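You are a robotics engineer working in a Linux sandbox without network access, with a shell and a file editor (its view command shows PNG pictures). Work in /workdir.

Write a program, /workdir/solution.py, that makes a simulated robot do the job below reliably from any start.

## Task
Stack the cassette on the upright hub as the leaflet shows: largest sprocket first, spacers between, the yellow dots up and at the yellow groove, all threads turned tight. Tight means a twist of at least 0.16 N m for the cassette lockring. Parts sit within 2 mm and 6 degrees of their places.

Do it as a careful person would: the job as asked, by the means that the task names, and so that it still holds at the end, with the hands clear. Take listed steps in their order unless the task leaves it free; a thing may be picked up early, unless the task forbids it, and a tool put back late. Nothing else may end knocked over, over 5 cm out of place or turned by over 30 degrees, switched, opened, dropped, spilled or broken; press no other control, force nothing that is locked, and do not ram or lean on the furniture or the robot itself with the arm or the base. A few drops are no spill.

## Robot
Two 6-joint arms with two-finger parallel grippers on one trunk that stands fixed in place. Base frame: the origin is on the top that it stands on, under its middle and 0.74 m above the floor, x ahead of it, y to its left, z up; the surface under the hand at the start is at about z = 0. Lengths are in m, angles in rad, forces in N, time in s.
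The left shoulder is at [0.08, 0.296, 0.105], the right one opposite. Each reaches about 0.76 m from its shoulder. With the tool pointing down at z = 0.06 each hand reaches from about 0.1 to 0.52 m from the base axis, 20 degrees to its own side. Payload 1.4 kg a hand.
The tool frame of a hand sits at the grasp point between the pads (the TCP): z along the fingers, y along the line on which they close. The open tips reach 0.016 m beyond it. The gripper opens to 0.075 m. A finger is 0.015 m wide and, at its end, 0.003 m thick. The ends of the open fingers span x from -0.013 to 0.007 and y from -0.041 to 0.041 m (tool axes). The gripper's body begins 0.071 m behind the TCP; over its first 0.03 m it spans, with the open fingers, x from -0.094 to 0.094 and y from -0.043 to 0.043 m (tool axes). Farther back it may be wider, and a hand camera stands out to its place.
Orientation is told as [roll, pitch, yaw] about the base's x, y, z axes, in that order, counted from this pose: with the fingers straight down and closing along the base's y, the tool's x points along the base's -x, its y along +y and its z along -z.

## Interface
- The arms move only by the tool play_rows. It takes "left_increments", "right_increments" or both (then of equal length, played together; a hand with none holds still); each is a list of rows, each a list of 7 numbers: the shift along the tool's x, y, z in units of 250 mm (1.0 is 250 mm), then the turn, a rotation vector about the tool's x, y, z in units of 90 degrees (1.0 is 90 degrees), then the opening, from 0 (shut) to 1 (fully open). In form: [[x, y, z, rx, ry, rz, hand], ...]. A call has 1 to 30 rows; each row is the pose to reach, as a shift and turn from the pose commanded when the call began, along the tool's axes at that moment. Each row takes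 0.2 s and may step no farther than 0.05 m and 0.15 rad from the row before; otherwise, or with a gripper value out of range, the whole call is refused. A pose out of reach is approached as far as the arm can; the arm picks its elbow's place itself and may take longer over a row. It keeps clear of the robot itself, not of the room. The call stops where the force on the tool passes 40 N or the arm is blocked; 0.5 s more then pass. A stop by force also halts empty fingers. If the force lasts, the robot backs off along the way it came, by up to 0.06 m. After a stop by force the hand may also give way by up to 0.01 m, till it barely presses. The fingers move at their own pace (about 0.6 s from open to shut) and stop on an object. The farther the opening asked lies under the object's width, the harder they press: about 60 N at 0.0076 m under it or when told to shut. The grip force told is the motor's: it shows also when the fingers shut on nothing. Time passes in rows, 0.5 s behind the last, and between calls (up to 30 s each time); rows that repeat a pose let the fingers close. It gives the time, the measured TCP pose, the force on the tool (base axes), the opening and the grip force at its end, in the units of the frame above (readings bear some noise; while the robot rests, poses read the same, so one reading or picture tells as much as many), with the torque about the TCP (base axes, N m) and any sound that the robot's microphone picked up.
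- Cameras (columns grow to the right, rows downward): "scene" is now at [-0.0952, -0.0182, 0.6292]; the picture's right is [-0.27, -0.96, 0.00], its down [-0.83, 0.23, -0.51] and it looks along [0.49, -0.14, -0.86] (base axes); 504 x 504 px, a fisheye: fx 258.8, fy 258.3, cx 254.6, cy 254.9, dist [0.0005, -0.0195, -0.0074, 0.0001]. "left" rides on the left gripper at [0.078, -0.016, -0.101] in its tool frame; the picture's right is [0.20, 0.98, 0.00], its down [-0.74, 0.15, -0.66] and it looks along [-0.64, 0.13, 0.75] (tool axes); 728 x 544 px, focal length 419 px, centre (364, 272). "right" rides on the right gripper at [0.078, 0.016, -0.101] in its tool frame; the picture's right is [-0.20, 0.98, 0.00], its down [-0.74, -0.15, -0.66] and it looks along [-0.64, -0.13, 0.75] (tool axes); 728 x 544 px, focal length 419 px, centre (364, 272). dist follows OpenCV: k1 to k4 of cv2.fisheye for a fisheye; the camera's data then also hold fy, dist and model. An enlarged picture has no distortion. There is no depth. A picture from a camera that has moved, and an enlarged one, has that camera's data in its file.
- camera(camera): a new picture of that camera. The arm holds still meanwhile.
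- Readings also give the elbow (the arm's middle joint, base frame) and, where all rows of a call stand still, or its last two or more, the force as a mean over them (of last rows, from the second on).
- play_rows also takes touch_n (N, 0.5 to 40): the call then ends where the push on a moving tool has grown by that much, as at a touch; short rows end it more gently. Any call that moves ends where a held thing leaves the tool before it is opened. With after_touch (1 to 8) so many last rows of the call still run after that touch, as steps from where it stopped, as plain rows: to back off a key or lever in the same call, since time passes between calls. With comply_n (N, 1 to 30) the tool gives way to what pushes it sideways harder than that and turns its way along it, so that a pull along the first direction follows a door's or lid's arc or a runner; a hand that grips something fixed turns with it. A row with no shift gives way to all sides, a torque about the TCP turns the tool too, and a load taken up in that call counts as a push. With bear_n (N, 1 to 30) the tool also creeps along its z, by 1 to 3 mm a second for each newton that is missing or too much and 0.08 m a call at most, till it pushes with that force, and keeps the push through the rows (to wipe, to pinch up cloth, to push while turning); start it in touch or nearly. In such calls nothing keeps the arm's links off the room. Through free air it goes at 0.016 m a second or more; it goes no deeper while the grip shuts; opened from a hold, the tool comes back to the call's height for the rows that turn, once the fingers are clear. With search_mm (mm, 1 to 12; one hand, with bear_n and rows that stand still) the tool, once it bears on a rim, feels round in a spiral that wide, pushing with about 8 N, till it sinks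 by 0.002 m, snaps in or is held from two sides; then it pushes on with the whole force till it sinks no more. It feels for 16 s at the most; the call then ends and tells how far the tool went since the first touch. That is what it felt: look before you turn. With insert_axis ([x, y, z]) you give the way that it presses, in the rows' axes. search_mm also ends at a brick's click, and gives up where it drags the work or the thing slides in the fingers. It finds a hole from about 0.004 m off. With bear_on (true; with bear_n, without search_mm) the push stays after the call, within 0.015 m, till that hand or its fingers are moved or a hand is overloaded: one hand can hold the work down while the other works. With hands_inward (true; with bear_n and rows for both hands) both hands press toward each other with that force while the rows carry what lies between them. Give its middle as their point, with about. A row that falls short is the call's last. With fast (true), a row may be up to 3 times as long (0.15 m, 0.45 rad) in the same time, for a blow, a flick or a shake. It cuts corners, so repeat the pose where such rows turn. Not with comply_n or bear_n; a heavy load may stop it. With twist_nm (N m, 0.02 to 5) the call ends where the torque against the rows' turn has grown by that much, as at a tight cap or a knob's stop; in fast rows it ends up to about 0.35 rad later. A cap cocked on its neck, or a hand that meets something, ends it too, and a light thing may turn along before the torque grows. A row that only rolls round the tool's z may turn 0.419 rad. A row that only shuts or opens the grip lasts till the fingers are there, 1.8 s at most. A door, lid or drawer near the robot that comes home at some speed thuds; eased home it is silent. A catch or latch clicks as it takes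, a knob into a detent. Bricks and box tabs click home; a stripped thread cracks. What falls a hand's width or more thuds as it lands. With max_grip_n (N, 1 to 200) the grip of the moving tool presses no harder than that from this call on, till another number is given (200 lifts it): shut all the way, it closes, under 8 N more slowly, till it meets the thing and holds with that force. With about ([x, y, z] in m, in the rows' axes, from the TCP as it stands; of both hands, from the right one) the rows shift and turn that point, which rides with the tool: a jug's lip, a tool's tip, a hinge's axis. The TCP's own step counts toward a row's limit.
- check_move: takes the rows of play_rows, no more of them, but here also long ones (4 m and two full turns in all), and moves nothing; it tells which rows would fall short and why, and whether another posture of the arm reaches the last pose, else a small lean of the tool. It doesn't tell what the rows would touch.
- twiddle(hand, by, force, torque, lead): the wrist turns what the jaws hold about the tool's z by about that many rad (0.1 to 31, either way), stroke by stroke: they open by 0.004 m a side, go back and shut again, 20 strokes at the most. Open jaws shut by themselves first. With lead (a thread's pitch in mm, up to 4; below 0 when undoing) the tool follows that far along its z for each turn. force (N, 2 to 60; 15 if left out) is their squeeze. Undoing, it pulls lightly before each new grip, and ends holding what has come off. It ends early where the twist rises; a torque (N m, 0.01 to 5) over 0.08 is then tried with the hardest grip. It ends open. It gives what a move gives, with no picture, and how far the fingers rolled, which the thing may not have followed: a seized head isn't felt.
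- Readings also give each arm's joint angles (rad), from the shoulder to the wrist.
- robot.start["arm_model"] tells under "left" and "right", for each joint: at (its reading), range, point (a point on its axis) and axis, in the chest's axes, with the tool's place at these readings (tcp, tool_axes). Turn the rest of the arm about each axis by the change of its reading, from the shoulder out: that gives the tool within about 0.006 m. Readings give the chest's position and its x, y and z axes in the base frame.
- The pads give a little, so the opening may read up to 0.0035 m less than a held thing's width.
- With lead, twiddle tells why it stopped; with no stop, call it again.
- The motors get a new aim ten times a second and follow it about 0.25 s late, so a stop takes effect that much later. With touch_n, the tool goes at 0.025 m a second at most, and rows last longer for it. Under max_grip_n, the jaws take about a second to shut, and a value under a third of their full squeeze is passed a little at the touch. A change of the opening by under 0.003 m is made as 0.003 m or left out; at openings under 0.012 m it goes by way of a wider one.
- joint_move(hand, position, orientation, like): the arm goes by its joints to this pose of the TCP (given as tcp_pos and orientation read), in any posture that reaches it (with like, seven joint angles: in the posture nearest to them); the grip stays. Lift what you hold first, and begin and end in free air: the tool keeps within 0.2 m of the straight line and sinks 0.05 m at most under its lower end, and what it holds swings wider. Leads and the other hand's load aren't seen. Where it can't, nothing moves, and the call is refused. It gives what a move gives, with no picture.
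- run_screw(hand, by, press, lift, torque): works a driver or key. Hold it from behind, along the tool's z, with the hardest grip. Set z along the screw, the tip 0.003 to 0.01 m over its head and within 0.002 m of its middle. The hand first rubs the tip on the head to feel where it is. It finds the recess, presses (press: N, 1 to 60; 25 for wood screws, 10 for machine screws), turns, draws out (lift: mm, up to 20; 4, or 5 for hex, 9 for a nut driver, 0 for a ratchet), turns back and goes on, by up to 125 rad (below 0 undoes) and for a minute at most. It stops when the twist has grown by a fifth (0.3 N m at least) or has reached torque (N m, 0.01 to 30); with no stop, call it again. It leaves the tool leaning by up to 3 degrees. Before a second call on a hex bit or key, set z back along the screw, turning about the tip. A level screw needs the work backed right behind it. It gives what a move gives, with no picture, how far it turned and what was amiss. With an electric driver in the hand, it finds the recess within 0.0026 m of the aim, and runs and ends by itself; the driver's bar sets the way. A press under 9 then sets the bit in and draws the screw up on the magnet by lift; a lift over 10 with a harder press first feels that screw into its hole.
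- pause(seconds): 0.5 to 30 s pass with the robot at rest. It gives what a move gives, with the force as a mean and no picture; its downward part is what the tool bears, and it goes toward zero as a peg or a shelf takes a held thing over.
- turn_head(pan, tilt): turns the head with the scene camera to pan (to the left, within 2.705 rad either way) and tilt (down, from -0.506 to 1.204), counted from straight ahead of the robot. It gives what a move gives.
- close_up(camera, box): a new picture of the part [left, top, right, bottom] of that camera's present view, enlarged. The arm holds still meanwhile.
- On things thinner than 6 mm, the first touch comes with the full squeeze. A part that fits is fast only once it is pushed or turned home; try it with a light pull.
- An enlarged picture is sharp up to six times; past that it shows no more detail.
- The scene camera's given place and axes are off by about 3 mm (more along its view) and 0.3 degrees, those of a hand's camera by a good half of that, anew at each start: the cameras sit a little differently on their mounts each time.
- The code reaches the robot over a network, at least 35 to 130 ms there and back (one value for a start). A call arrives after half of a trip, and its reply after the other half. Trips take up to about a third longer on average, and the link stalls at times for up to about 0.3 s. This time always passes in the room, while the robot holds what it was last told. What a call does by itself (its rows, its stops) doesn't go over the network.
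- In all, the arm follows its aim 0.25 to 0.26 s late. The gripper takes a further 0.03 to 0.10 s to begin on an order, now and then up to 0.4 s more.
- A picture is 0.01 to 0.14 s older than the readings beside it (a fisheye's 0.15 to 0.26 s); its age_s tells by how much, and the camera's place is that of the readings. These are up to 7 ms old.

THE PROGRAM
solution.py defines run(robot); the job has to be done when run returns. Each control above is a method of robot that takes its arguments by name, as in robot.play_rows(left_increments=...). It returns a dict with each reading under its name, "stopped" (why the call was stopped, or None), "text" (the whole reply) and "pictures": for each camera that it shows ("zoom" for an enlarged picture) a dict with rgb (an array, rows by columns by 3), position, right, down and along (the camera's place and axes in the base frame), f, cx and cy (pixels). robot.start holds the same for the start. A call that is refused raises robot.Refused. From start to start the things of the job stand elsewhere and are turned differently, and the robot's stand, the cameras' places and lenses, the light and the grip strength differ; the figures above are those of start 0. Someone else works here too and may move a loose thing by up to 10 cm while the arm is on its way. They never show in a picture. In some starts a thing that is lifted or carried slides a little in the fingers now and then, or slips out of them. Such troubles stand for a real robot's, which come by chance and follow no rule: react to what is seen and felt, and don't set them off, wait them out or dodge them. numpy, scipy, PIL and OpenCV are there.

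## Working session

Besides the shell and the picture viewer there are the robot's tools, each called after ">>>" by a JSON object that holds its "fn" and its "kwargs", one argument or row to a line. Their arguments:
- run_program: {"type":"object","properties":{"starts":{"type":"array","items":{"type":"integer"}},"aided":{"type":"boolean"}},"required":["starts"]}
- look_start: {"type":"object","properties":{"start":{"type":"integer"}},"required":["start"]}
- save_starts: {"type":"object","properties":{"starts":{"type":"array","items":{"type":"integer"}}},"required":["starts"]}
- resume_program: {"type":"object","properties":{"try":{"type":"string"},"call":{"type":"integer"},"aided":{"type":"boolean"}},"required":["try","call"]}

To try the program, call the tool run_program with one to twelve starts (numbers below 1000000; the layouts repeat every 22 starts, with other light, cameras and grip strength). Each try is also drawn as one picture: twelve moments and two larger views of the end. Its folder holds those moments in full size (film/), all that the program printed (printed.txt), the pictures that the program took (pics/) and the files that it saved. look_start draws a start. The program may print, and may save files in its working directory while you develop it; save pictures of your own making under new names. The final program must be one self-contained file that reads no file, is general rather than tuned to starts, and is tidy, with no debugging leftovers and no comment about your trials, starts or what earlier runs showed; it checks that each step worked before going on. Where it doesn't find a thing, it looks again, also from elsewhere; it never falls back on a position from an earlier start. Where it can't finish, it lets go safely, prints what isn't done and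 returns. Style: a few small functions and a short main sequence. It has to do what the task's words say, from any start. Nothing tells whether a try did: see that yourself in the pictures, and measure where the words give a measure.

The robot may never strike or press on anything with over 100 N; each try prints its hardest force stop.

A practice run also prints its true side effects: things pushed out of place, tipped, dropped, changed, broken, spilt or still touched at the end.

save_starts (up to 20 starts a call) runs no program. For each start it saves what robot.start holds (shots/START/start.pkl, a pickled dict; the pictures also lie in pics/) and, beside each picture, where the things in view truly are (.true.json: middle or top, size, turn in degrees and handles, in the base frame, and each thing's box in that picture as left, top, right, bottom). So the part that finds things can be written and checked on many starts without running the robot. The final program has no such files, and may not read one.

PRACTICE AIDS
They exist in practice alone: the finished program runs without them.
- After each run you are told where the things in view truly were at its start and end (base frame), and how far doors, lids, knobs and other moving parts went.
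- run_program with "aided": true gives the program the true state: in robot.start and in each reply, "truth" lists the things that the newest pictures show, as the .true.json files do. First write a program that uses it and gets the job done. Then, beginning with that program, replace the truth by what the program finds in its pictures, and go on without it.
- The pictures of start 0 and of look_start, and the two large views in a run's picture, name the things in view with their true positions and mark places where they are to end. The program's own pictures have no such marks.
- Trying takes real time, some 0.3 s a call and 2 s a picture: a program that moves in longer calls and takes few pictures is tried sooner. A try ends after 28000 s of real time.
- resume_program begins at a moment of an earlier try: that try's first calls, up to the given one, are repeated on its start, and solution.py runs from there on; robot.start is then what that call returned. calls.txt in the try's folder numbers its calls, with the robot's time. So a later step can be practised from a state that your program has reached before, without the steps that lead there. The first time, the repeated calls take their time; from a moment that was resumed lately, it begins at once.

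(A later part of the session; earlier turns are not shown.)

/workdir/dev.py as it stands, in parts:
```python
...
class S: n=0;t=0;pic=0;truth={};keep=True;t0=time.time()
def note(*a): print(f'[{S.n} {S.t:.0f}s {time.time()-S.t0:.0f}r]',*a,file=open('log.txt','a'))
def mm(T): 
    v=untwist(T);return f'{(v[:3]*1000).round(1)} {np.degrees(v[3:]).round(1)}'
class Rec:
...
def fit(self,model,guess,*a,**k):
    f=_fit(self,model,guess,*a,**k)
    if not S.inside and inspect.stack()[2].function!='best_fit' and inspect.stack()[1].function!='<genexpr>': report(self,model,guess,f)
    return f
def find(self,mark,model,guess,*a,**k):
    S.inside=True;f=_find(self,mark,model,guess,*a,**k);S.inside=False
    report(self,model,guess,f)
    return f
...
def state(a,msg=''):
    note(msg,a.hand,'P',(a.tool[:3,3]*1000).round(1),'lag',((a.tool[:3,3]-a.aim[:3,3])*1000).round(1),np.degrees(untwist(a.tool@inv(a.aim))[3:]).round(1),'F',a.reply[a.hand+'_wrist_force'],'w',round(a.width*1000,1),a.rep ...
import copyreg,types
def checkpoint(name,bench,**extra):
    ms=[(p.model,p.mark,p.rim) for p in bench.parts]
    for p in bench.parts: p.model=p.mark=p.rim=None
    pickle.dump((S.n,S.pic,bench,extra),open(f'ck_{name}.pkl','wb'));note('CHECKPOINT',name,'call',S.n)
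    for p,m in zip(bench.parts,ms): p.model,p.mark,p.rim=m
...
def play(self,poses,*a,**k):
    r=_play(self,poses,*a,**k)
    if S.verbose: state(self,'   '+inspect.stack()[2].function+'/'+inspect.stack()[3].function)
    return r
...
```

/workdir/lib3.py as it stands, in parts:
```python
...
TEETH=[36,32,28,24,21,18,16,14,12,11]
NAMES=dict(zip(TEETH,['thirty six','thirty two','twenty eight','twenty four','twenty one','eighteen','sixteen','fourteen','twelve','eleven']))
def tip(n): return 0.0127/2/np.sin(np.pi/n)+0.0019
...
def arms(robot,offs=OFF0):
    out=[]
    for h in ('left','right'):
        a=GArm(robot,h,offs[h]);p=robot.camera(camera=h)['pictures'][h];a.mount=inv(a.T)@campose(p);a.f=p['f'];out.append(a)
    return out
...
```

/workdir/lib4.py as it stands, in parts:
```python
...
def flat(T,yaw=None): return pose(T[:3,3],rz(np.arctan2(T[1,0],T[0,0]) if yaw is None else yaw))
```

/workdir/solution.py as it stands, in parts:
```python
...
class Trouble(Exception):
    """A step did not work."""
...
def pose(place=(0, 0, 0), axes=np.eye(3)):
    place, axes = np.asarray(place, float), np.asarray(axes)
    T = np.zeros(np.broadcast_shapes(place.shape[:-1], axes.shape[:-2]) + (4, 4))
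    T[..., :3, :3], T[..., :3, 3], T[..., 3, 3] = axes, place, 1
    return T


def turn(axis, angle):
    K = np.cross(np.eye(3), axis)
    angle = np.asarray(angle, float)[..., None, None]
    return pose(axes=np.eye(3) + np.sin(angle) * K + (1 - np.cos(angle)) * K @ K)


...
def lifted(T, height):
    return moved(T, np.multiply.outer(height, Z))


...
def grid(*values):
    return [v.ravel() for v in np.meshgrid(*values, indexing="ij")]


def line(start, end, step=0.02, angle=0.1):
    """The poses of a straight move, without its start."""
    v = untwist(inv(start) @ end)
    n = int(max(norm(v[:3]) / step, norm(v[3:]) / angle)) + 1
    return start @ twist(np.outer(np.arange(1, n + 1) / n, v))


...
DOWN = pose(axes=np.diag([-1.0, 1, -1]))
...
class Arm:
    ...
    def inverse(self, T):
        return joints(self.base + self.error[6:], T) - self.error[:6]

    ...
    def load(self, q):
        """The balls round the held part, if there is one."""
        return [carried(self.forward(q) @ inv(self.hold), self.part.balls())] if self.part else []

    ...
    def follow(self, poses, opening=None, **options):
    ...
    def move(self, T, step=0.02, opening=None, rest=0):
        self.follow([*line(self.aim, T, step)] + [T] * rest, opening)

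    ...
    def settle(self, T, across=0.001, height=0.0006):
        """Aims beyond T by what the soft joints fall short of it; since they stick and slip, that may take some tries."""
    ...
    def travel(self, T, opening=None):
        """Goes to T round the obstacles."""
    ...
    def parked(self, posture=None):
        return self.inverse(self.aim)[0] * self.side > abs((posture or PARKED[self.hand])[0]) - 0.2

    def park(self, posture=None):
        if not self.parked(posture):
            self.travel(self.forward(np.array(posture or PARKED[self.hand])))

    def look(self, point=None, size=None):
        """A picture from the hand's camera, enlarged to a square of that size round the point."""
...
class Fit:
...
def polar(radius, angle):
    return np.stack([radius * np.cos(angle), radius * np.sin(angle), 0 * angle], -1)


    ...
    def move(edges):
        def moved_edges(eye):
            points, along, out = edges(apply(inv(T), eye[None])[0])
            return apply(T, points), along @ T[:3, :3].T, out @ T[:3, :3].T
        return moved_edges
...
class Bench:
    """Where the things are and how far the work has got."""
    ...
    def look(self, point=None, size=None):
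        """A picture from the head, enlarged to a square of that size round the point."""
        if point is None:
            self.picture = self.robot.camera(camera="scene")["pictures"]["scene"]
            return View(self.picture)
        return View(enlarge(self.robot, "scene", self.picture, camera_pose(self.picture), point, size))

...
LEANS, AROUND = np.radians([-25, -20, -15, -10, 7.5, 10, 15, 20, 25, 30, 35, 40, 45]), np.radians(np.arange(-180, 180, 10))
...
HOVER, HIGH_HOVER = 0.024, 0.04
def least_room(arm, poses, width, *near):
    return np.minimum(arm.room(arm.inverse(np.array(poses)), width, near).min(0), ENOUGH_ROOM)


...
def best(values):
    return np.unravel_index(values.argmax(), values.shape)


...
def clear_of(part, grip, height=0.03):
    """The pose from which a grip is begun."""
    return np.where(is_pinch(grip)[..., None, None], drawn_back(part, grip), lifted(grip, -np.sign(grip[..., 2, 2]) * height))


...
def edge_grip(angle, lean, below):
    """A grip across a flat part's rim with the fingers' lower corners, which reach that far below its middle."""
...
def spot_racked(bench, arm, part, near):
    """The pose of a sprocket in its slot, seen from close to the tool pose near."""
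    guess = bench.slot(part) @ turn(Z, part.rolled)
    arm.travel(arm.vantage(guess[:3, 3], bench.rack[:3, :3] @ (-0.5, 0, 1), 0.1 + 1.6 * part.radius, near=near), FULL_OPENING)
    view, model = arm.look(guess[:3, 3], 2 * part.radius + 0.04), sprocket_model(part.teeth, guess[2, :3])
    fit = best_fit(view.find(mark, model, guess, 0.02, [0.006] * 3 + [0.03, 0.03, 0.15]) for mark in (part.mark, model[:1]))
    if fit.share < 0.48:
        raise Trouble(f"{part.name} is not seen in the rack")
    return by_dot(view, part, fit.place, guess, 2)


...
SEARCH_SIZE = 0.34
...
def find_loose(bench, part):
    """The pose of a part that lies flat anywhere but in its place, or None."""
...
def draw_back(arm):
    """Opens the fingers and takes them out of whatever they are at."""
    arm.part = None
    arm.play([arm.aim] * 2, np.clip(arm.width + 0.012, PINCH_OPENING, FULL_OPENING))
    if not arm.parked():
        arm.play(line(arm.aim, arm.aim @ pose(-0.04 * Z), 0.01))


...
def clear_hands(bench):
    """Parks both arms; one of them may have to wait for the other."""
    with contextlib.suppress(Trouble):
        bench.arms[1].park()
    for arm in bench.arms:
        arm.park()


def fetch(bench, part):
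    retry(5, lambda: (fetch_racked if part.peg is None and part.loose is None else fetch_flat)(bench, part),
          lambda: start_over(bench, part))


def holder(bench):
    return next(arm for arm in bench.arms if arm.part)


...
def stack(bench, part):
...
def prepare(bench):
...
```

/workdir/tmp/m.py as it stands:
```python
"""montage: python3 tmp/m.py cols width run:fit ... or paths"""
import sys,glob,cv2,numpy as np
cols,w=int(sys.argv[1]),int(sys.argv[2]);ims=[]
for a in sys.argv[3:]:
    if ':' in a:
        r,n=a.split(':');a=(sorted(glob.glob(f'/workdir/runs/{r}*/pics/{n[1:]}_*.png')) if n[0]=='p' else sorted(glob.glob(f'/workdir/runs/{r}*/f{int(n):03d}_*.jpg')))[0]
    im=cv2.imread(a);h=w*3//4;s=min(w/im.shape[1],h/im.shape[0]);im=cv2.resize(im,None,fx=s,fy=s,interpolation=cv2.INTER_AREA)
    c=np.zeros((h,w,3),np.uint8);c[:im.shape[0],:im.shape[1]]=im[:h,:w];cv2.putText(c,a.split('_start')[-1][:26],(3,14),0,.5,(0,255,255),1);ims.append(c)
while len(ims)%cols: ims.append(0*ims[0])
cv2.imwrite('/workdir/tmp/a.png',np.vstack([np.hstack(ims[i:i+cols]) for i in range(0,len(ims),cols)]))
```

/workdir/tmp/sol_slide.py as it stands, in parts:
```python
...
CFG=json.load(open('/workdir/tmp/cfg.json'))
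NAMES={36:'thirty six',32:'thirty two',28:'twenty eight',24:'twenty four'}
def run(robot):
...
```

```bash
cd /workdir && ls -la --time-style=full-iso runs/077_start420 | head -12; ls -la --time-style=full-iso runs/077_start420/pics | awk '{print $7,$9}' | sed -n '4p;40p;80p;120p;160p;200p;240p;280p;$p'; ls -la --time-style=full-iso tmp/a.png; uptime; ps aux --sort=-%cpu | head -5 | cut -c1-150
```

```text
total 1056
drwxr-xr-x   4 agent agent   4096 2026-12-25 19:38:48.923729073 +0000 .
drwxr-xr-x 178 agent agent   4096 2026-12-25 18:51:35.263609554 +0000 ..
-rw-r--r--   1 agent agent  19608 1970-01-01 00:00:00.000000000 +0000 calls.txt
drwxr-xr-x   2 agent agent   4096 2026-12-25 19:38:48.795729067 +0000 film
-rw-r--r--   1 agent agent 942464 1970-01-01 00:00:00.000000000 +0000 film.png
drwxr-xr-x   2 agent agent  12288 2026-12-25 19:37:39.102066996 +0000 pics
-rw-r--r--   1 agent agent     51 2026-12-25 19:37:39.307726136 +0000 printed.txt
-rw-r--r--   1 agent agent  83909 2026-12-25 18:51:33.293026486 +0000 solution.py
00:00:00.000000000 000_left.json
00:00:00.000000000 060_zoom.json
00:00:00.000000000 262_zoom.json
00:00:00.000000000 424_zoom.json
00:00:00.000000000 578_zoom.json
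00:00:00.000000000 808_zoom.json
00:00:00.000000000 949_zoom.png
-rw-r--r-- 1 agent agent 1513626 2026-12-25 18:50:54.803607847 +0000 tmp/a.png
 19:46:17 up 15:13,  0 users,  load average: 0.42, 0.14, 0.06
USER       PID %CPU %MEM    VSZ   RSS TTY      STAT START   TIME COMMAND
root         1  0.5  0.3  67324 14912 ?        S<Ll 04:32   5:07 /process_api --firecracker-init --addr 0.0.0.0:2024 --max-ws-buffer-size 32768 --bloc
root     16181  0.4  0.0      0     0 ?        I    19:44   0:00 [kworker/0:1-virtio_vsock]
root     15746  0.3  0.0      0     0 ?        I    18:45   0:11 [kdamond.0]
```

```bash
cd /workdir; for r in 063_start324 063_start331 069_start331 045_start254 063_start310; do echo $r; grep -h "left the tool\|loose " runs/$r/log.txt | head -3 | cut -c1-150; ls runs/$r/film | tail -1; done; python3 - <<'E'
import json,glob
f=sorted(glob.glob('/workdir/shots/0/pics/*.true.json'))[0]
d=json.load(open(f));print(f,type(d));print(json.dumps(d[0] if isinstance(d,list) else d)[:900])
E
cat runs/060_start262/solution.py | head -80
```

```text
063_start324
[100 246s 237r]   !! play_rows stopped in row 18 (right hand): the held thing left the tool; the commanded pose is now the measured one ['heard: thud'
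[102 252s 242r] f023 find_loose share 0.23 off [ 0.1 -0.9 -0.1] [ 1.3 -2.   1. ] at [ 138.3 -627.9    3.9]
[103 252s 244r] f024 find_loose share 0.24 off [ 1.8 -3.2 -3.8] [ 2.5  1.8 -0.1] at [ 253.8 -435.2    0.2]
11_489s.png
063_start331
[112 266s 251r]   !! play_rows stopped in row 5 (left hand): the held thing left the tool; the commanded pose is now the measured one []
[114 272s 258r] f025 find_loose share 0.31 off [ 0.7  0.9 -0.4] [-1.9  0.4 -0. ] at [ 220.6 -487.     3.6]
[115 272s 259r] f026 find_loose share 0.26 off [ 1.3 -0.7 -1.8] [1.1 0.2 0. ] at [ 168.3 -371.7    2.2]
11_430s.png
069_start331
11_433s.png
045_start254
[37 88s 90r]   !! play_rows stopped in row 11 (left hand): the held thing left the tool; the commanded pose is now the measured one []
11_127s.png
063_start310
/workdir/shots/0/pics/000_left.true.json <class 'dict'>
{"time_s": 0.0, "things": [{"name": "thirty six tooth sprocket", "centre": [0.486, 0.287, 0.086], "size": [0.149, 0.149, 0.002], "yaw": 95.0, "tilt": 89, "foot_top_z": [0.012, 0.161], "box": [286, 281, 455, 484]}, {"name": "thirty two tooth sprocket", "centre": [0.448, 0.283, 0.078], "size": [0.133, 0.133, 0.002], "yaw": 95.0, "tilt": 89, "foot_top_z": [0.012, 0.145], "box": [313, 240, 562, 427]}, {"name": "sprocket spacer", "centre": [0.42, -0.158, 0.027], "size": [0.041, 0.04, 0.002], "yaw": -95.0, "tilt": 0, "foot_top_z": [0.026, 0.028]}, {"name": "twenty eight tooth sprocket", "centre": [0.41, 0.28, 0.07], "size": [0.117, 0.117, 0.002], "yaw": 95.0, "tilt": 89, "foot_top_z": [0.012, 0.129], "box": [344, 177, 591, 326]}, {"name": "sprocket spacer", "centre": [0.414, -0.229, 0.027], "size": [0.041, 0.04, 0.002], "yaw": -95.0, "tilt": 0, "foot_top_z": [0.026, 0.028]}, {"name": "twenty f
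import sys; sys.path.insert(0,'/workdir')
from dev import *
def run(robot):
    b=here(robot,'057' if '262' in open('/workdir/tmp/which.txt').read() else '052','a');part=b.parts[0];S.keep=False;arm=b.arms[0]
    part.loose=None
    for lean,force,push in [(l,f,0.006) for _ in range(2) for l in (35,40,45) for f in (22,32,45)]:
      try:
        if part.loose is None:
            arm.park();part.loose=find_loose(b,part);part.loose=part.loose@turn(Y,np.pi*(part.loose[2,2]<0))
        note('===',lean,force,push);arm.barred=[]
        ang=np.pi/2+np.arange(36)*np.pi/18;span=part.radius-0.017
        mid=polar(part.radius-span/2,ang)
        grips=np.concatenate([pose(mid)@edge_grip(ang+s*np.pi/2,np.radians(lean),0.0006) for s in (1,-1)])
        room=least_room(arm,[lifted(part.loose,h)@grips for h in (0,0.03)],span+0.008,'room','board','rack','foot')
        q=arm.inverse(part.loose@grips)
        k=(room+RANDOM.uniform(0,0.004,len(q))-0.001*abs(q[:,5])).argmax();grip=grips[k];note('k',k,room[k],q[k])
        arm.travel(part.loose@clear_of(part,grip),span+0.008)
        guess,part.loose=part.loose,None
        seen=spot_flat(arm,part,guess,0.022);raw=S.last[1].place;part.loose=seen
        close=seen@clear_of(part,grip,0.006)
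        arm.follow([*line(arm.aim,close,0.01)]);arm.settle(close)
        arm.move(lifted(arm.aim,-0.006-push),0.005,rest=1);note('rel',mm(inv(raw@grip)@arm.tool),'lag',((arm.tool-arm.aim)[:3,3]*1000).round(1))
        arm.follow([arm.aim]*6,0,max_grip_n=force);note('shut',round(arm.width*1000,1))
        low=arm.tool
        if arm.width>0.03:
            arm.move(lifted(low,0.04),0.004,rest=1);note('   up',round(arm.width*1000,1))
            arm.move(lifted(low,0.05)@turn(Y,0.1),rest=1);arm.move(lifted(low,0.05)@turn(Y,-0.2),rest=1)
            arm.move(moved(low,(-0.0,0.03,0.05)),0.045);arm.move(moved(low,(0.0,0,0.04)),0.045);note('SHAKEN',round(arm.width*1000,1))
            arm.move(lifted(low,0.0),0.005,rest=1)
      except Trouble as e:
        pass
      arm.relax();arm.grip(span+0.008,max_grip_n=200)
      arm.move(lifted(arm.aim,0.03),0.01)grep: runs/063_start310/log.txt: No such file or directory
ls: cannot access 'runs/063_start310/film': No such file or directory
```

```bash
cd /workdir && python3 tmp/m.py 2 700 runs/063_start324/film/11_* runs/063_start331/film/11_* runs/069_start331/film/11_* runs/045_start254/film/11_*
```

```text
(no output)
```

View /workdir/tmp/a.png

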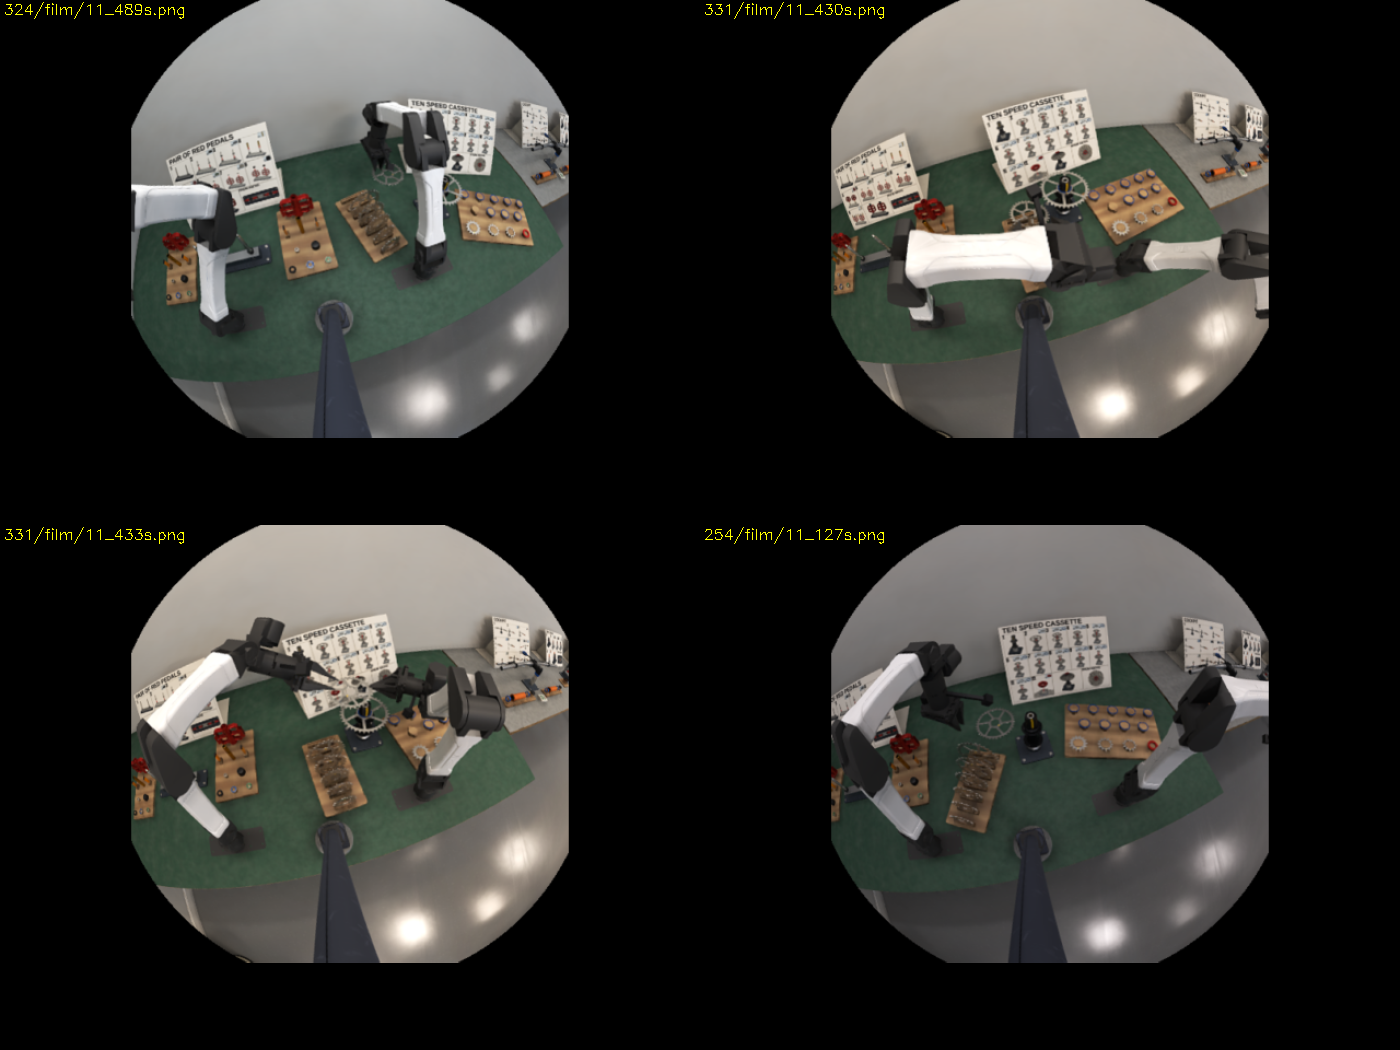

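```bash
cd /workdir && cat > tmp/sol_drop1.py <<'E'
import sys; sys.path.insert(0,'/workdir')
from dev import *
import traceback,copy
NAMES={36:'thirty six',32:'thirty two',28:'twenty eight',24:'twenty four',21:'twenty one',18:'eighteen',16:'sixteen'}
rng=np.random.default_rng()
def truth(b,part):
    S.truth.pop(NAMES[part.teeth]+' tooth sprocket',None);b.look();return S.truth.get(NAMES[part.teeth]+' tooth sprocket')
def drop(b,arm):
    got=[];f=arm.follow;arm.follow=lambda poses,*a,**k:got.extend(poses)
    try: arm.travel(lifted(b.hub,HIGH_HOVER)@arm.hold)
    finally: del arm.follow
    k=int(rng.integers(2,max(3,min(len(got)-6,12))));arm.follow(got[:k]);note('DROP at row',k,'of',len(got),mm(arm.held))
    left=arm.held;arm.part=None;arm.play([arm.aim]*2,0.012);return left
def trial(b,part,place,kind,lean,force,push):
    note('===',kind,lean,force,push);span=part.radius-0.017;lean=np.radians(lean)
    for a in b.arms: a.barred=[]
    if kind=='bore':
        grips=turn(Z,AROUND)@(edge_grip(0,lean,0.0006) if lean else DOWN@pose((-0.0005,0,-0.0144)));width=0.016
    else:
        ang=np.pi/2+np.arange(part.teeth)*2*np.pi/part.teeth;mid=polar(part.radius-span/2,ang);width=span+0.008
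        grips=np.concatenate([pose(mid)@edge_grip(ang+s*np.pi/2,lean,0.0006) for s in (1,-1)])
    rooms=np.array([least_room(a,[lifted(place,h)@grips for h in (0,0.03)],width,'room')+0*a.side for a in b.arms])
    q=np.array([a.inverse(place@grips) for a in b.arms])
    h,k=best(rooms+rng.uniform(0,0.004,rooms.shape)-0.001*abs(q[...,5])+0.004*np.array([[not a.parked()] for a in b.arms]));arm,grip=b.arms[h],grips[k]
    if rooms[h,k]<0.003: note('no room');return place
    arm.other.park();arm.travel(place@clear_of(part,grip),max(width,0.04))
    view=arm.look(place[:3,3],2*part.radius+0.05);fit=view.find(part.rim,part.rim,place,0.025,[0.006]*3+[0.03,0.03,0.06])
    if fit.share<0.4: raise Trouble('not seen')
    seen=fit.place;close=seen@clear_of(part,grip,0.006)
    arm.follow([*line(arm.aim,close,0.01)],width);arm.settle(close)
    arm.move(lifted(arm.aim,-0.006-push),0.005,rest=1);rel=mm(inv(seen@grip)@arm.tool)
    if kind=='bore': arm.follow([arm.aim]*6,0.04,max_grip_n=force);ok=lambda:arm.width<0.034
    else: arm.follow([arm.aim]*6,0,max_grip_n=force);ok=lambda:arm.width>span-0.008
    ws=[round(arm.width*1000,1),arm.reply[arm.hand+'_gripper_force']];low=arm.tool;stage=0
    if ok():
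        stage=1;arm.play([lifted(low,0.02),lifted(low,0.022),lifted(low,0.022)]);ws.append(round(arm.width*1000,1))
        if ok():
            stage=2;arm.play([lifted(low,0.04),lifted(low,0.05)@turn(Y,0.1),lifted(low,0.05),lifted(low,0.05)@turn(Y,-0.1)]+[lifted(low,0.04)]*10);ws.append(round(arm.width*1000,1))
            if ok(): stage=3;t=truth(b,part);ws.append(t and t['centre'][2])
        arm.play(line(arm.aim,low,0.01))
    note('RESULT',part.teeth,kind,round(np.degrees(lean)),force,push,'stage',stage,ws,rel)
    arm.play([arm.tool]*2,width,max_grip_n=200);arm.move(lifted(arm.aim,0.03),0.01)
    return seen
def run(robot):
    b=Bench(Rec(robot));S.keep=False;prepare(b);flat=[];t0=time.time()
    order=b.racked[:3]
    for part in order:
        try:
            fetch(b,part);arm=holder(b);left=drop(b,arm);clear_hands(b);b.robot.pause(seconds=1)
        except (Trouble,Dropped) as e: note('FAIL',repr(e));[draw_back(a) for a in b.arms];continue
        t=truth(b,part);note('LANDED',part.teeth,t)
        tiles=[b.look(m,SEARCH_SIZE).picture for m in np.stack(grid((0.15,0.32,0.49),np.arange(-0.55,0.4,0.18),0.004),-1)]
        checkpoint(f'd{part.teeth}',b,truth=t,left=left,tiles=[dict(p,rgb=cv2.imencode('.jpg',p['rgb'],[1,95])[1]) for p in tiles])
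        if t and t['tilt']%180<1 and t['centre'][2]<0.003: flat.append(part);break
    if not flat: return
    part=flat[0];place=None
    plans=[('bore',l,f,0.006) for l in (0,20,40) for f in (15,40)]+[('edge',l,f,p) for l in (40,50) for f in (12,25) for p in (0.005,0.012)]
    t1=time.time()
    for i in rng.permutation(len(plans)):
        if time.time()-t1>480: break
        try:
            if place is None:
                clear_hands(b);place=find_loose(b,part)
                if place is None: return
                place=place@turn(Y,np.pi*(place[2,2]<0))
            place=trial(b,part,place,*plans[i])
        except Trouble as e:
            place=None;[draw_back(a) for a in b.arms]
E
cp tmp/sol_drop1.py solution.py; python3 -c "import solution"
```

```text
(no output)
```

>>> {"fn": "run_program", "kwargs": {
  "starts": [440,441,442,444,445,447,448,450,452,454],
  "aided": true
}}

```text
start 440: the program ran to its end; ended at 330 s after 263 calls; force stops 0; side effects: none; picture: runs/078_start440/film.png
truly, at the start (base frame, m): thirty six tooth sprocket middle [0.486, 0.287, 0.086], turned 95.0 degrees; thirty two tooth sprocket middle [0.448, 0.283, 0.078], turned 95.0 degrees; sprocket spacer middle [0.42, -0.158, 0.027], turned -95.0 degrees; twenty eight tooth sprocket middle [0.41, 0.28, 0.07], turned 95.0 degrees; sprocket spacer middle [0.414, -0.229, 0.027], turned -95.0 degrees; twenty four tooth sprocket middle [0.372, 0.277, 0.062], turned 95.0 degrees; sprocket spacer middle [0.408, -0.301, 0.027], turned -95.0 degrees; twenty one tooth sprocket middle [0.333, 0.274, 0.056], turned 95.0 degrees; sprocket spacer middle [0.402, -0.373, 0.027], turned -95.0 degrees; eighteen tooth sprocket middle [0.295, 0.27,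 0.05], turned 95.0 degrees; sixteen tooth sprocket middle [0.257, 0.267, 0.046], turned 95.0 degrees; fourteen tooth sprocket middle [0.273, -0.086, 0.025], turned -95.0 degrees; sprocket spacer middle [0.341, -0.26, 0.027], turned -95.0 degrees; twelve tooth sprocket middle [0.266, -0.175, 0.025], turned -95.0 degrees; sprocket spacer middle [0.335, -0.331, 0.027], turned -95.0 degrees; eleven tooth sprocket middle [0.259, -0.26, 0.026], turned -95.0 degrees
truly, at the end (base frame, m): thirty six tooth sprocket middle [0.55, 0.491, 0.002], turned -22.0 degrees; thirty two tooth sprocket middle [0.442, 0.268, 0.069], turned 103.0 degrees; twenty eight tooth sprocket middle [0.405, 0.281, 0.07], turned 95.0 degrees; twenty four tooth sprocket middle [0.37, 0.277, 0.062], turned 95.0 degrees; twenty one tooth sprocket middle [0.332, 0.274, 0.057], turned 95.0 degrees; eighteen tooth sprocket middle [0.294, 0.271, 0.051], turned 95.0 degrees; sixteen tooth sprocket middle [0.256, 0.267, 0.047], turned 95.0 degrees; fourteen tooth sprocket middle [0.273, -0.086, 0.025], turned -95.0 degrees; twelve tooth sprocket middle [0.266, -0.175, 0.025], turned -95.0 degrees; eleven tooth sprocket middle [0.259, -0.26, 0.026], turned -95.0 degrees; cassette lockring middle [0.252, -0.345, 0.025], turned -95.0 degrees; sprocket board middle [0.37, 0.277, 0.014], turned -85.0 degrees; red pedal body middle [0.425, 0.525, 0.06], turned -90.0 degrees; right pedal board middle [0.33, 0.525, 0.021], turned -90.0 degrees; spindle seal middle [0.225, 0.581, 0.022], turned -90.0 degrees; cassette leaflet middle [0.617, -0.059, 0.133], turned -86.0 degrees

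start 441: the program ran to its end; ended at 289 s after 187 calls; force stops 0; side effects: none; picture: runs/078_start441/film.png
truly, at the start (base frame, m): thirty six tooth sprocket middle [0.319, -0.04, 0.086], turned 94.0 degrees; thirty two tooth sprocket middle [0.281, -0.043, 0.078], turned 94.0 degrees; twenty eight tooth sprocket middle [0.243, -0.046, 0.07], turned 94.0 degrees; sprocket spacer middle [0.35, -0.448, 0.027], turned -81.0 degrees; twenty four tooth sprocket middle [0.204, -0.049, 0.062], turned 94.0 degrees; twenty one tooth sprocket middle [0.166, -0.052, 0.056], turned 94.0 degrees; sprocket spacer middle [0.372, -0.59, 0.027], turned -81.0 degrees; eighteen tooth sprocket middle [0.128, -0.055, 0.05], turned 94.0 degrees; sixteen tooth sprocket middle [0.09, -0.058, 0.046], turned 94.0 degrees; sprocket spacer middle [0.276, -0.423, 0.027], turned -81.0 degrees; fourteen tooth sprocket middle [0.18, -0.34, 0.025], turned -81.0 degrees; sprocket spacer middle [0.286, -0.494, 0.027], turned -81.0 degrees; twelve tooth sprocket middle [0.194, -0.429, 0.025], turned -81.0 degrees; sprocket spacer middle [0.297, -0.565, 0.027], turned -81.0 degrees; eleven tooth sprocket middle [0.206, -0.513, 0.026], turned -81.0 degrees; cassette lockring middle [0.219, -0.597, 0.025], turned -81.0 degrees
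truly, at the end (base frame, m): thirty six tooth sprocket middle [0.36, 0.028, 0.018], turned 169.0 degrees; thirty two tooth sprocket middle [0.384, -0.057, 0.016], turned -35.0 degrees; twenty eight tooth sprocket middle [0.423, -0.206, 0.005], turned 30.0 degrees; twenty four tooth sprocket middle [0.205, -0.049, 0.062], turned 94.0 degrees; twenty one tooth sprocket middle [0.165, -0.052, 0.057], turned 94.0 degrees; eighteen tooth sprocket middle [0.128, -0.054, 0.05], turned 94.0 degrees; sixteen tooth sprocket middle [0.09, -0.057, 0.046], turned 94.0 degrees; fourteen tooth sprocket middle [0.18, -0.34, 0.025], turned -81.0 degrees; twelve tooth sprocket middle [0.194, -0.429, 0.025], turned -81.0 degrees; eleven tooth sprocket middle [0.206, -0.513, 0.026], turned -81.0 degrees; cassette lockring middle [0.219, -0.597, 0.025], turned -81.0 degrees

start 442: the program ran to its end; ended at 321 s after 203 calls; force stops 0; side effects: none; picture: runs/078_start442/film.png
truly, at the start (base frame, m): thirty six tooth sprocket middle [0.444, 0.132, 0.086], turned 73.0 degrees; sprocket spacer middle [0.383, -0.167, 0.027], turned -100.0 degrees; thirty two tooth sprocket middle [0.407, 0.143, 0.078], turned 73.0 degrees; sprocket spacer middle [0.371, -0.238, 0.027], turned -100.0 degrees; twenty eight tooth sprocket middle [0.371, 0.154, 0.07], turned 73.0 degrees; sprocket spacer middle [0.359, -0.309, 0.027], turned -100.0 degrees; twenty four tooth sprocket middle [0.334, 0.165, 0.062], turned 73.0 degrees; sprocket spacer middle [0.346, -0.38, 0.027], turned -100.0 degrees; twenty one tooth sprocket middle [0.297, 0.177, 0.056], turned 73.0 degrees; sprocket spacer middle [0.334, -0.451, 0.027], turned -100.0 degrees; eighteen tooth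 sprocket middle [0.261, 0.188, 0.05], turned 73.0 degrees; sprocket spacer middle [0.308, -0.19, 0.027], turned -100.0 degrees; sixteen tooth sprocket middle [0.224, 0.199, 0.046], turned 73.0 degrees; sprocket spacer middle [0.296, -0.261, 0.027], turned -100.0 degrees; fourteen tooth sprocket middle [0.232, -0.153, 0.025], turned -100.0 degrees; sprocket spacer middle [0.284, -0.332, 0.027], turned -100.0 degrees
truly, at the end (base frame, m): thirty six tooth sprocket middle [0.55, 0.003, 0.004], turned -33.0 degrees; thirty two tooth sprocket middle [0.504, 0.061, 0.009], turned 49.0 degrees; twenty eight tooth sprocket middle [0.455, 0.071, 0.022], turned 37.0 degrees; twenty four tooth sprocket middle [0.334, 0.165, 0.062], turned 73.0 degrees; twenty one tooth sprocket middle [0.297, 0.176, 0.057], turned 73.0 degrees; eighteen tooth sprocket middle [0.26, 0.187, 0.051], turned 73.0 degrees; sixteen tooth sprocket middle [0.224, 0.199, 0.047], turned 73.0 degrees; fourteen tooth sprocket middle [0.232, -0.153, 0.025], turned -100.0 degrees; twelve tooth sprocket middle [0.216, -0.241, 0.025], turned -100.0 degrees; eleven tooth sprocket middle [0.202, -0.325, 0.026], turned -100.0 degrees; cassette lockring middle [0.187, -0.409, 0.025], turned -100.0 degrees

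start 444: the program ran to its end; ended at 386 s after 253 calls; force stops 0; side effects: none; picture: runs/078_start444/film.png
truly, at the start (base frame, m): thirty six tooth sprocket middle [0.39, -0.043, 0.086], turned 59.0 degrees; sprocket spacer middle [0.343, -0.355, 0.027], turned -92.0 degrees; thirty two tooth sprocket middle [0.357, -0.023, 0.078], turned 59.0 degrees; twenty eight tooth sprocket middle [0.324, -0.003, 0.07], turned 59.0 degrees; sprocket spacer middle [0.337, -0.499, 0.027], turned -92.0 degrees; twenty four tooth sprocket middle [0.291, 0.016, 0.062], turned 59.0 degrees; sprocket spacer middle [0.334, -0.571, 0.027], turned -92.0 degrees; twenty one tooth sprocket middle [0.258, 0.036, 0.056], turned 59.0 degrees; sprocket spacer middle [0.332, -0.643, 0.027], turned -92.0 degrees; eighteen tooth sprocket middle [0.225, 0.056, 0.05], turned 59.0 degrees; sprocket spacer middle [0.272, -0.388, 0.027], turned -92.0 degrees; sixteen tooth sprocket middle [0.193, 0.075, 0.046], turned 59.0 degrees; sprocket spacer middle [0.269, -0.46, 0.027], turned -92.0 degrees; fourteen tooth sprocket middle [0.191, -0.361, 0.025], turned -92.0 degrees; sprocket spacer middle [0.266, -0.532, 0.027], turned -92.0 degrees; twelve tooth sprocket middle [0.187, -0.451, 0.025], turned -92.0 degrees
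truly, at the end (base frame, m): thirty six tooth sprocket middle [0.552, 0.054, 0.001], turned 23.0 degrees; thirty two tooth sprocket middle [0.357, -0.023, 0.078], turned 59.0 degrees; twenty eight tooth sprocket middle [0.324, -0.004, 0.07], turned 59.0 degrees; twenty four tooth sprocket middle [0.291, 0.016, 0.062], turned 59.0 degrees; twenty one tooth sprocket middle [0.258, 0.036, 0.057], turned 59.0 degrees; eighteen tooth sprocket middle [0.225, 0.056, 0.051], turned 59.0 degrees; sixteen tooth sprocket middle [0.193, 0.075, 0.047], turned 59.0 degrees; fourteen tooth sprocket middle [0.191, -0.361, 0.025], turned -92.0 degrees; twelve tooth sprocket middle [0.187, -0.451, 0.025], turned -92.0 degrees; eleven tooth sprocket middle [0.184, -0.536, 0.026], turned -92.0 degrees; red pedal body middle [0.425, 0.275, 0.06], turned -90.0 degrees; sprocket board middle [0.291, 0.017, 0.014], turned -121.0 degrees; bronze sleeve middle [0.35, 0.275, 0.053], turned -90.0 degrees; cassette leaflet middle [0.576, -0.242, 0.133], turned -88.0 degrees; right pedal board middle [0.33, 0.275, 0.021], turned -90.0 degrees; dust cap middle [0.285, 0.245, 0.022], turned -90.0 degrees

start 445: the program ran to its end; ended at 227 s after 163 calls; force stops 0; side effects: none; picture: runs/078_start445/film.png
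truly, at the start (base frame, m): thirty six tooth sprocket middle [0.415, 0.208, 0.086], turned 118.0 degrees; sprocket spacer middle [0.354, -0.196, 0.027], turned -84.0 degrees; thirty two tooth sprocket middle [0.381, 0.19, 0.078], turned 118.0 degrees; sprocket spacer middle [0.361, -0.268, 0.027], turned -84.0 degrees; twenty eight tooth sprocket middle [0.347, 0.172, 0.07], turned 118.0 degrees; sprocket spacer middle [0.368, -0.339, 0.027], turned -84.0 degrees; twenty four tooth sprocket middle [0.314, 0.154, 0.062], turned 118.0 degrees; sprocket spacer middle [0.375, -0.411, 0.027], turned -84.0 degrees; twenty one tooth sprocket middle [0.279, 0.136, 0.056], turned 118.0 degrees; sprocket spacer middle [0.382, -0.483, 0.027], turned -84.0 degrees; eighteen tooth sprocket middle [0.246, 0.118, 0.05], turned 118.0 degrees; sixteen tooth sprocket middle [0.212, 0.1, 0.046], turned 118.0 degrees; sprocket spacer middle [0.295, -0.31, 0.027], turned -84.0 degrees; fourteen tooth sprocket middle [0.204, -0.223, 0.025], turned -84.0 degrees; twelve tooth sprocket middle [0.213, -0.312, 0.025], turned -84.0 degrees; sprocket spacer middle [0.309, -0.454, 0.027], turned -84.0 degrees
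truly, at the end (base frame, m): thirty six tooth sprocket middle [0.481, 0.153, 0.019], turned 102.0 degrees; thirty two tooth sprocket middle [0.48, 0.121, 0.016], turned -148.0 degrees; twenty eight tooth sprocket middle [0.504, 0.109, 0.013], turned 70.0 degrees; twenty four tooth sprocket middle [0.314, 0.154, 0.062], turned 118.0 degrees; twenty one tooth sprocket middle [0.279, 0.136, 0.057], turned 118.0 degrees; eighteen tooth sprocket middle [0.245, 0.118, 0.051], turned 118.0 degrees; sixteen tooth sprocket middle [0.212, 0.101, 0.047], turned 118.0 degrees; fourteen tooth sprocket middle [0.204, -0.223, 0.025], turned -84.0 degrees; twelve tooth sprocket middle [0.213, -0.312, 0.025], turned -84.0 degrees; eleven tooth sprocket middle [0.221, -0.397, 0.026], turned -84.0 degrees; cassette lockring middle [0.23, -0.482, 0.025], turned -84.0 degrees

start 447: the program ran to its end; ended at 331 s after 235 calls; force stops 0; side effects: none; picture: runs/078_start447/film.png
truly, at the start (base frame, m): thirty six tooth sprocket middle [0.424, 0.043, 0.086], turned 102.0 degrees; sprocket spacer middle [0.34, -0.311, 0.027], turned -91.0 degrees; thirty two tooth sprocket middle [0.387, 0.035, 0.078], turned 102.0 degrees; sprocket spacer middle [0.339, -0.383, 0.027], turned -91.0 degrees; twenty eight tooth sprocket middle [0.349, 0.027, 0.07], turned 102.0 degrees; sprocket spacer middle [0.338, -0.455, 0.027], turned -91.0 degrees; twenty four tooth sprocket middle [0.312, 0.019, 0.062], turned 102.0 degrees; twenty one tooth sprocket middle [0.274, 0.011, 0.056], turned 102.0 degrees; eighteen tooth sprocket middle [0.237, 0.003, 0.05], turned 102.0 degrees; sprocket spacer middle [0.27, -0.346, 0.027], turned -91.0 degrees; sixteen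 tooth sprocket middle [0.2, -0.005, 0.046], turned 102.0 degrees; fourteen tooth sprocket middle [0.188, -0.321, 0.025], turned -91.0 degrees; sprocket spacer middle [0.267, -0.562, 0.027], turned -91.0 degrees; eleven tooth sprocket middle [0.186, -0.496, 0.026], turned -91.0 degrees; cassette lockring middle [0.184, -0.581, 0.025], turned -91.0 degrees; red pedal body middle [0.425, 0.275, 0.06], turned -90.0 degrees
truly, at the end (base frame, m): thirty six tooth sprocket middle [0.423, -0.079, 0.008], turned 143.0 degrees; thirty two tooth sprocket middle [0.558, 0.043, 0.001], turned 144.0 degrees; twenty eight tooth sprocket middle [0.35, 0.027, 0.07], turned 102.0 degrees; twenty four tooth sprocket middle [0.312, 0.019, 0.062], turned 102.0 degrees; twenty one tooth sprocket middle [0.274, 0.01, 0.057], turned 102.0 degrees; eighteen tooth sprocket middle [0.237, 0.002, 0.051], turned 102.0 degrees; sixteen tooth sprocket middle [0.2, -0.006, 0.047], turned 102.0 degrees; fourteen tooth sprocket middle [0.188, -0.321, 0.025], turned -91.0 degrees; twelve tooth sprocket middle [0.187, -0.411, 0.025], turned -91.0 degrees; eleven tooth sprocket middle [0.186, -0.496, 0.026], turned -91.0 degrees; red pedal body middle [0.425, 0.275, 0.06], turned -90.0 degrees; amber reflector middle [0.35, 0.223, 0.039], turned -90.0 degrees; sprocket board middle [0.311, 0.019, 0.014], turned -78.0 degrees; bronze sleeve middle [0.35, 0.275, 0.053], turned -90.0 degrees; cassette leaflet middle [0.585, -0.244, 0.133], turned -95.0 degrees; right pedal board middle [0.33, 0.275, 0.021], turned -90.0 degrees

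start 448: the program ran to its end; ended at 253 s after 171 calls; force stops 0; side effects: none; picture: runs/078_start448/film.png
truly, at the start (base frame, m): thirty six tooth sprocket middle [0.409, 0.187, 0.086], turned 119.0 degrees; sprocket spacer middle [0.397, -0.246, 0.027], turned -103.0 degrees; thirty two tooth sprocket middle [0.375, 0.168, 0.078], turned 119.0 degrees; sprocket spacer middle [0.381, -0.317, 0.027], turned -103.0 degrees; twenty eight tooth sprocket middle [0.342, 0.149, 0.07], turned 119.0 degrees; sprocket spacer middle [0.365, -0.387, 0.027], turned -103.0 degrees; twenty four tooth sprocket middle [0.309, 0.131, 0.062], turned 119.0 degrees; sprocket spacer middle [0.349, -0.457, 0.027], turned -103.0 degrees; twenty one tooth sprocket middle [0.275, 0.112, 0.056], turned 119.0 degrees; eighteen tooth sprocket middle [0.241, 0.093, 0.05], turned 119.0 degrees; sixteen tooth sprocket middle [0.208, 0.074, 0.046], turned 119.0 degrees; fourteen tooth sprocket middle [0.246, -0.224, 0.025], turned -103.0 degrees; twelve tooth sprocket middle [0.226, -0.312, 0.025], turned -103.0 degrees; cassette lockring middle [0.189, -0.478, 0.025], turned -103.0 degrees; amber reflector middle [0.35, 0.323, 0.039], turned -90.0 degrees; red pedal body middle [0.425, 0.375, 0.06], turned -90.0 degrees
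truly, at the end (base frame, m): thirty six tooth sprocket middle [0.511, 0.11, 0.007], turned -155.0 degrees; thirty two tooth sprocket middle [0.405, 0.176, 0.029], turned 90.0 degrees; twenty eight tooth sprocket middle [0.47, 0.097, 0.021], turned -159.0 degrees; twenty four tooth sprocket middle [0.309, 0.131, 0.062], turned 119.0 degrees; twenty one tooth sprocket middle [0.274, 0.113, 0.057], turned 119.0 degrees; eighteen tooth sprocket middle [0.241, 0.094, 0.051], turned 119.0 degrees; sixteen tooth sprocket middle [0.209, 0.073, 0.046], turned 119.0 degrees; fourteen tooth sprocket middle [0.246, -0.224, 0.025], turned -103.0 degrees; twelve tooth sprocket middle [0.226, -0.312, 0.025], turned -103.0 degrees; eleven tooth sprocket middle [0.208, -0.395, 0.026], turned -103.0 degrees; cassette lockring middle [0.189, -0.478, 0.025], turned -103.0 degrees

start 450: the program ran to its end; ended at 229 s after 154 calls; force stops 0; side effects: none; picture: runs/078_start450/film.png
truly, at the start (base frame, m): thirty six tooth sprocket middle [0.313, 0.044, 0.086], turned 102.0 degrees; sprocket spacer middle [0.329, -0.344, 0.027], turned -91.0 degrees; thirty two tooth sprocket middle [0.275, 0.036, 0.078], turned 102.0 degrees; sprocket spacer middle [0.328, -0.416, 0.027], turned -91.0 degrees; twenty eight tooth sprocket middle [0.238, 0.029, 0.07], turned 102.0 degrees; sprocket spacer middle [0.327, -0.488, 0.027], turned -91.0 degrees; twenty four tooth sprocket middle [0.201, 0.021, 0.062], turned 102.0 degrees; sprocket spacer middle [0.326, -0.56, 0.027], turned -91.0 degrees; twenty one tooth sprocket middle [0.162, 0.013, 0.056], turned 102.0 degrees; sprocket spacer middle [0.325, -0.632, 0.027], turned -91.0 degrees; eighteen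 tooth sprocket middle [0.125, 0.005, 0.05], turned 102.0 degrees; sprocket spacer middle [0.259, -0.38, 0.027], turned -91.0 degrees; sixteen tooth sprocket middle [0.088, -0.003, 0.046], turned 102.0 degrees; sprocket spacer middle [0.258, -0.452, 0.027], turned -91.0 degrees; fourteen tooth sprocket middle [0.177, -0.354, 0.025], turned -91.0 degrees; sprocket spacer middle [0.257, -0.524, 0.027], turned -91.0 degrees
truly, at the end (base frame, m): thirty six tooth sprocket middle [0.389, 0.069, 0.007], turned 132.0 degrees; thirty two tooth sprocket middle [0.256, -0.104, 0.007], turned 52.0 degrees; twenty eight tooth sprocket middle [0.217, -0.092, 0.012], turned 64.0 degrees; twenty four tooth sprocket middle [0.201, 0.021, 0.062], turned 102.0 degrees; twenty one tooth sprocket middle [0.163, 0.012, 0.057], turned 102.0 degrees; eighteen tooth sprocket middle [0.125, 0.004, 0.051], turned 102.0 degrees; sixteen tooth sprocket middle [0.088, -0.003, 0.047], turned 102.0 degrees; fourteen tooth sprocket middle [0.177, -0.354, 0.025], turned -91.0 degrees; twelve tooth sprocket middle [0.176, -0.444, 0.025], turned -91.0 degrees; eleven tooth sprocket middle [0.175, -0.529, 0.026], turned -91.0 degrees

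start 452: the program ran to its end; ended at 233 s after 160 calls; force stops 0; side effects: none; picture: runs/078_start452/film.png
truly, at the start (base frame, m): thirty six tooth sprocket middle [0.316, 0.075, 0.086], turned 64.0 degrees; sprocket spacer middle [0.416, -0.262, 0.027], turned -109.0 degrees; thirty two tooth sprocket middle [0.282, 0.092, 0.078], turned 64.0 degrees; sprocket spacer middle [0.392, -0.33, 0.027], turned -109.0 degrees; twenty eight tooth sprocket middle [0.247, 0.109, 0.07], turned 64.0 degrees; sprocket spacer middle [0.368, -0.398, 0.027], turned -109.0 degrees; twenty four tooth sprocket middle [0.213, 0.125, 0.062], turned 64.0 degrees; sprocket spacer middle [0.344, -0.466, 0.027], turned -109.0 degrees; twenty one tooth sprocket middle [0.178, 0.142, 0.056], turned 64.0 degrees; eighteen tooth sprocket middle [0.144, 0.159, 0.05], turned 64.0 degrees; sprocket spacer middle [0.338, -0.273, 0.027], turned -109.0 degrees; sixteen tooth sprocket middle [0.11, 0.176, 0.046], turned 64.0 degrees; sprocket spacer middle [0.314, -0.341, 0.027], turned -109.0 degrees; fourteen tooth sprocket middle [0.269, -0.223, 0.025], turned -109.0 degrees; sprocket spacer middle [0.29, -0.409, 0.027], turned -109.0 degrees; twelve tooth sprocket middle [0.239, -0.308, 0.025], turned -109.0 degrees
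truly, at the end (base frame, m): thirty six tooth sprocket middle [0.392, 0.109, 0.016], turned 26.0 degrees; thirty two tooth sprocket middle [0.319, -0.03, 0.062], turned -36.0 degrees; twenty eight tooth sprocket middle [0.362, -0.013, 0.04], turned 126.0 degrees; twenty four tooth sprocket middle [0.212, 0.126, 0.063], turned 64.0 degrees; twenty one tooth sprocket middle [0.178, 0.142, 0.057], turned 64.0 degrees; eighteen tooth sprocket middle [0.143, 0.158, 0.051], turned 64.0 degrees; sixteen tooth sprocket middle [0.109, 0.175, 0.047], turned 64.0 degrees; fourteen tooth sprocket middle [0.269, -0.223, 0.025], turned -109.0 degrees; twelve tooth sprocket middle [0.239, -0.308, 0.025], turned -109.0 degrees; eleven tooth sprocket middle [0.211, -0.388, 0.026], turned -109.0 degrees; cassette lockring middle [0.183, -0.468, 0.025], turned -109.0 degrees

start 454: the program ran to its end; ended at 245 s after 172 calls; force stops 0; side effects: none; picture: runs/078_start454/film.png
truly, at the start (base frame, m): thirty six tooth sprocket middle [0.377, 0.1, 0.086], turned 88.0 degrees; sprocket spacer middle [0.429, -0.277, 0.027], turned -106.0 degrees; thirty two tooth sprocket middle [0.339, 0.102, 0.078], turned 88.0 degrees; sprocket spacer middle [0.41, -0.347, 0.027], turned -106.0 degrees; twenty eight tooth sprocket middle [0.301, 0.103, 0.07], turned 88.0 degrees; sprocket spacer middle [0.39, -0.416, 0.027], turned -106.0 degrees; twenty four tooth sprocket middle [0.262, 0.104, 0.062], turned 88.0 degrees; sprocket spacer middle [0.37, -0.485, 0.027], turned -106.0 degrees; twenty one tooth sprocket middle [0.223, 0.105, 0.056], turned 88.0 degrees; eighteen tooth sprocket middle [0.185, 0.106, 0.05], turned 88.0 degrees; sprocket spacer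 middle [0.352, -0.293, 0.027], turned -106.0 degrees; sixteen tooth sprocket middle [0.147, 0.108, 0.046], turned 88.0 degrees; sprocket spacer middle [0.332, -0.362, 0.027], turned -106.0 degrees; fourteen tooth sprocket middle [0.28, -0.248, 0.025], turned -106.0 degrees; sprocket spacer middle [0.313, -0.432, 0.027], turned -106.0 degrees; twelve tooth sprocket middle [0.255, -0.334, 0.025], turned -106.0 degrees
truly, at the end (base frame, m): thirty six tooth sprocket middle [0.433, 0.121, 0.017], turned 39.0 degrees; thirty two tooth sprocket middle [0.368, 0.127, 0.033], turned 70.0 degrees; twenty eight tooth sprocket middle [0.282, 0.034, 0.046], turned 73.0 degrees; twenty four tooth sprocket middle [0.26, 0.105, 0.062], turned 88.0 degrees; twenty one tooth sprocket middle [0.223, 0.105, 0.056], turned 88.0 degrees; eighteen tooth sprocket middle [0.185, 0.106, 0.051], turned 88.0 degrees; sixteen tooth sprocket middle [0.147, 0.108, 0.046], turned 88.0 degrees; fourteen tooth sprocket middle [0.28, -0.248, 0.025], turned -106.0 degrees; twelve tooth sprocket middle [0.255, -0.334, 0.025], turned -106.0 degrees; eleven tooth sprocket middle [0.232, -0.416, 0.026], turned -106.0 degrees; cassette lockring middle [0.209, -0.498, 0.025], turned -106.0 degrees
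```

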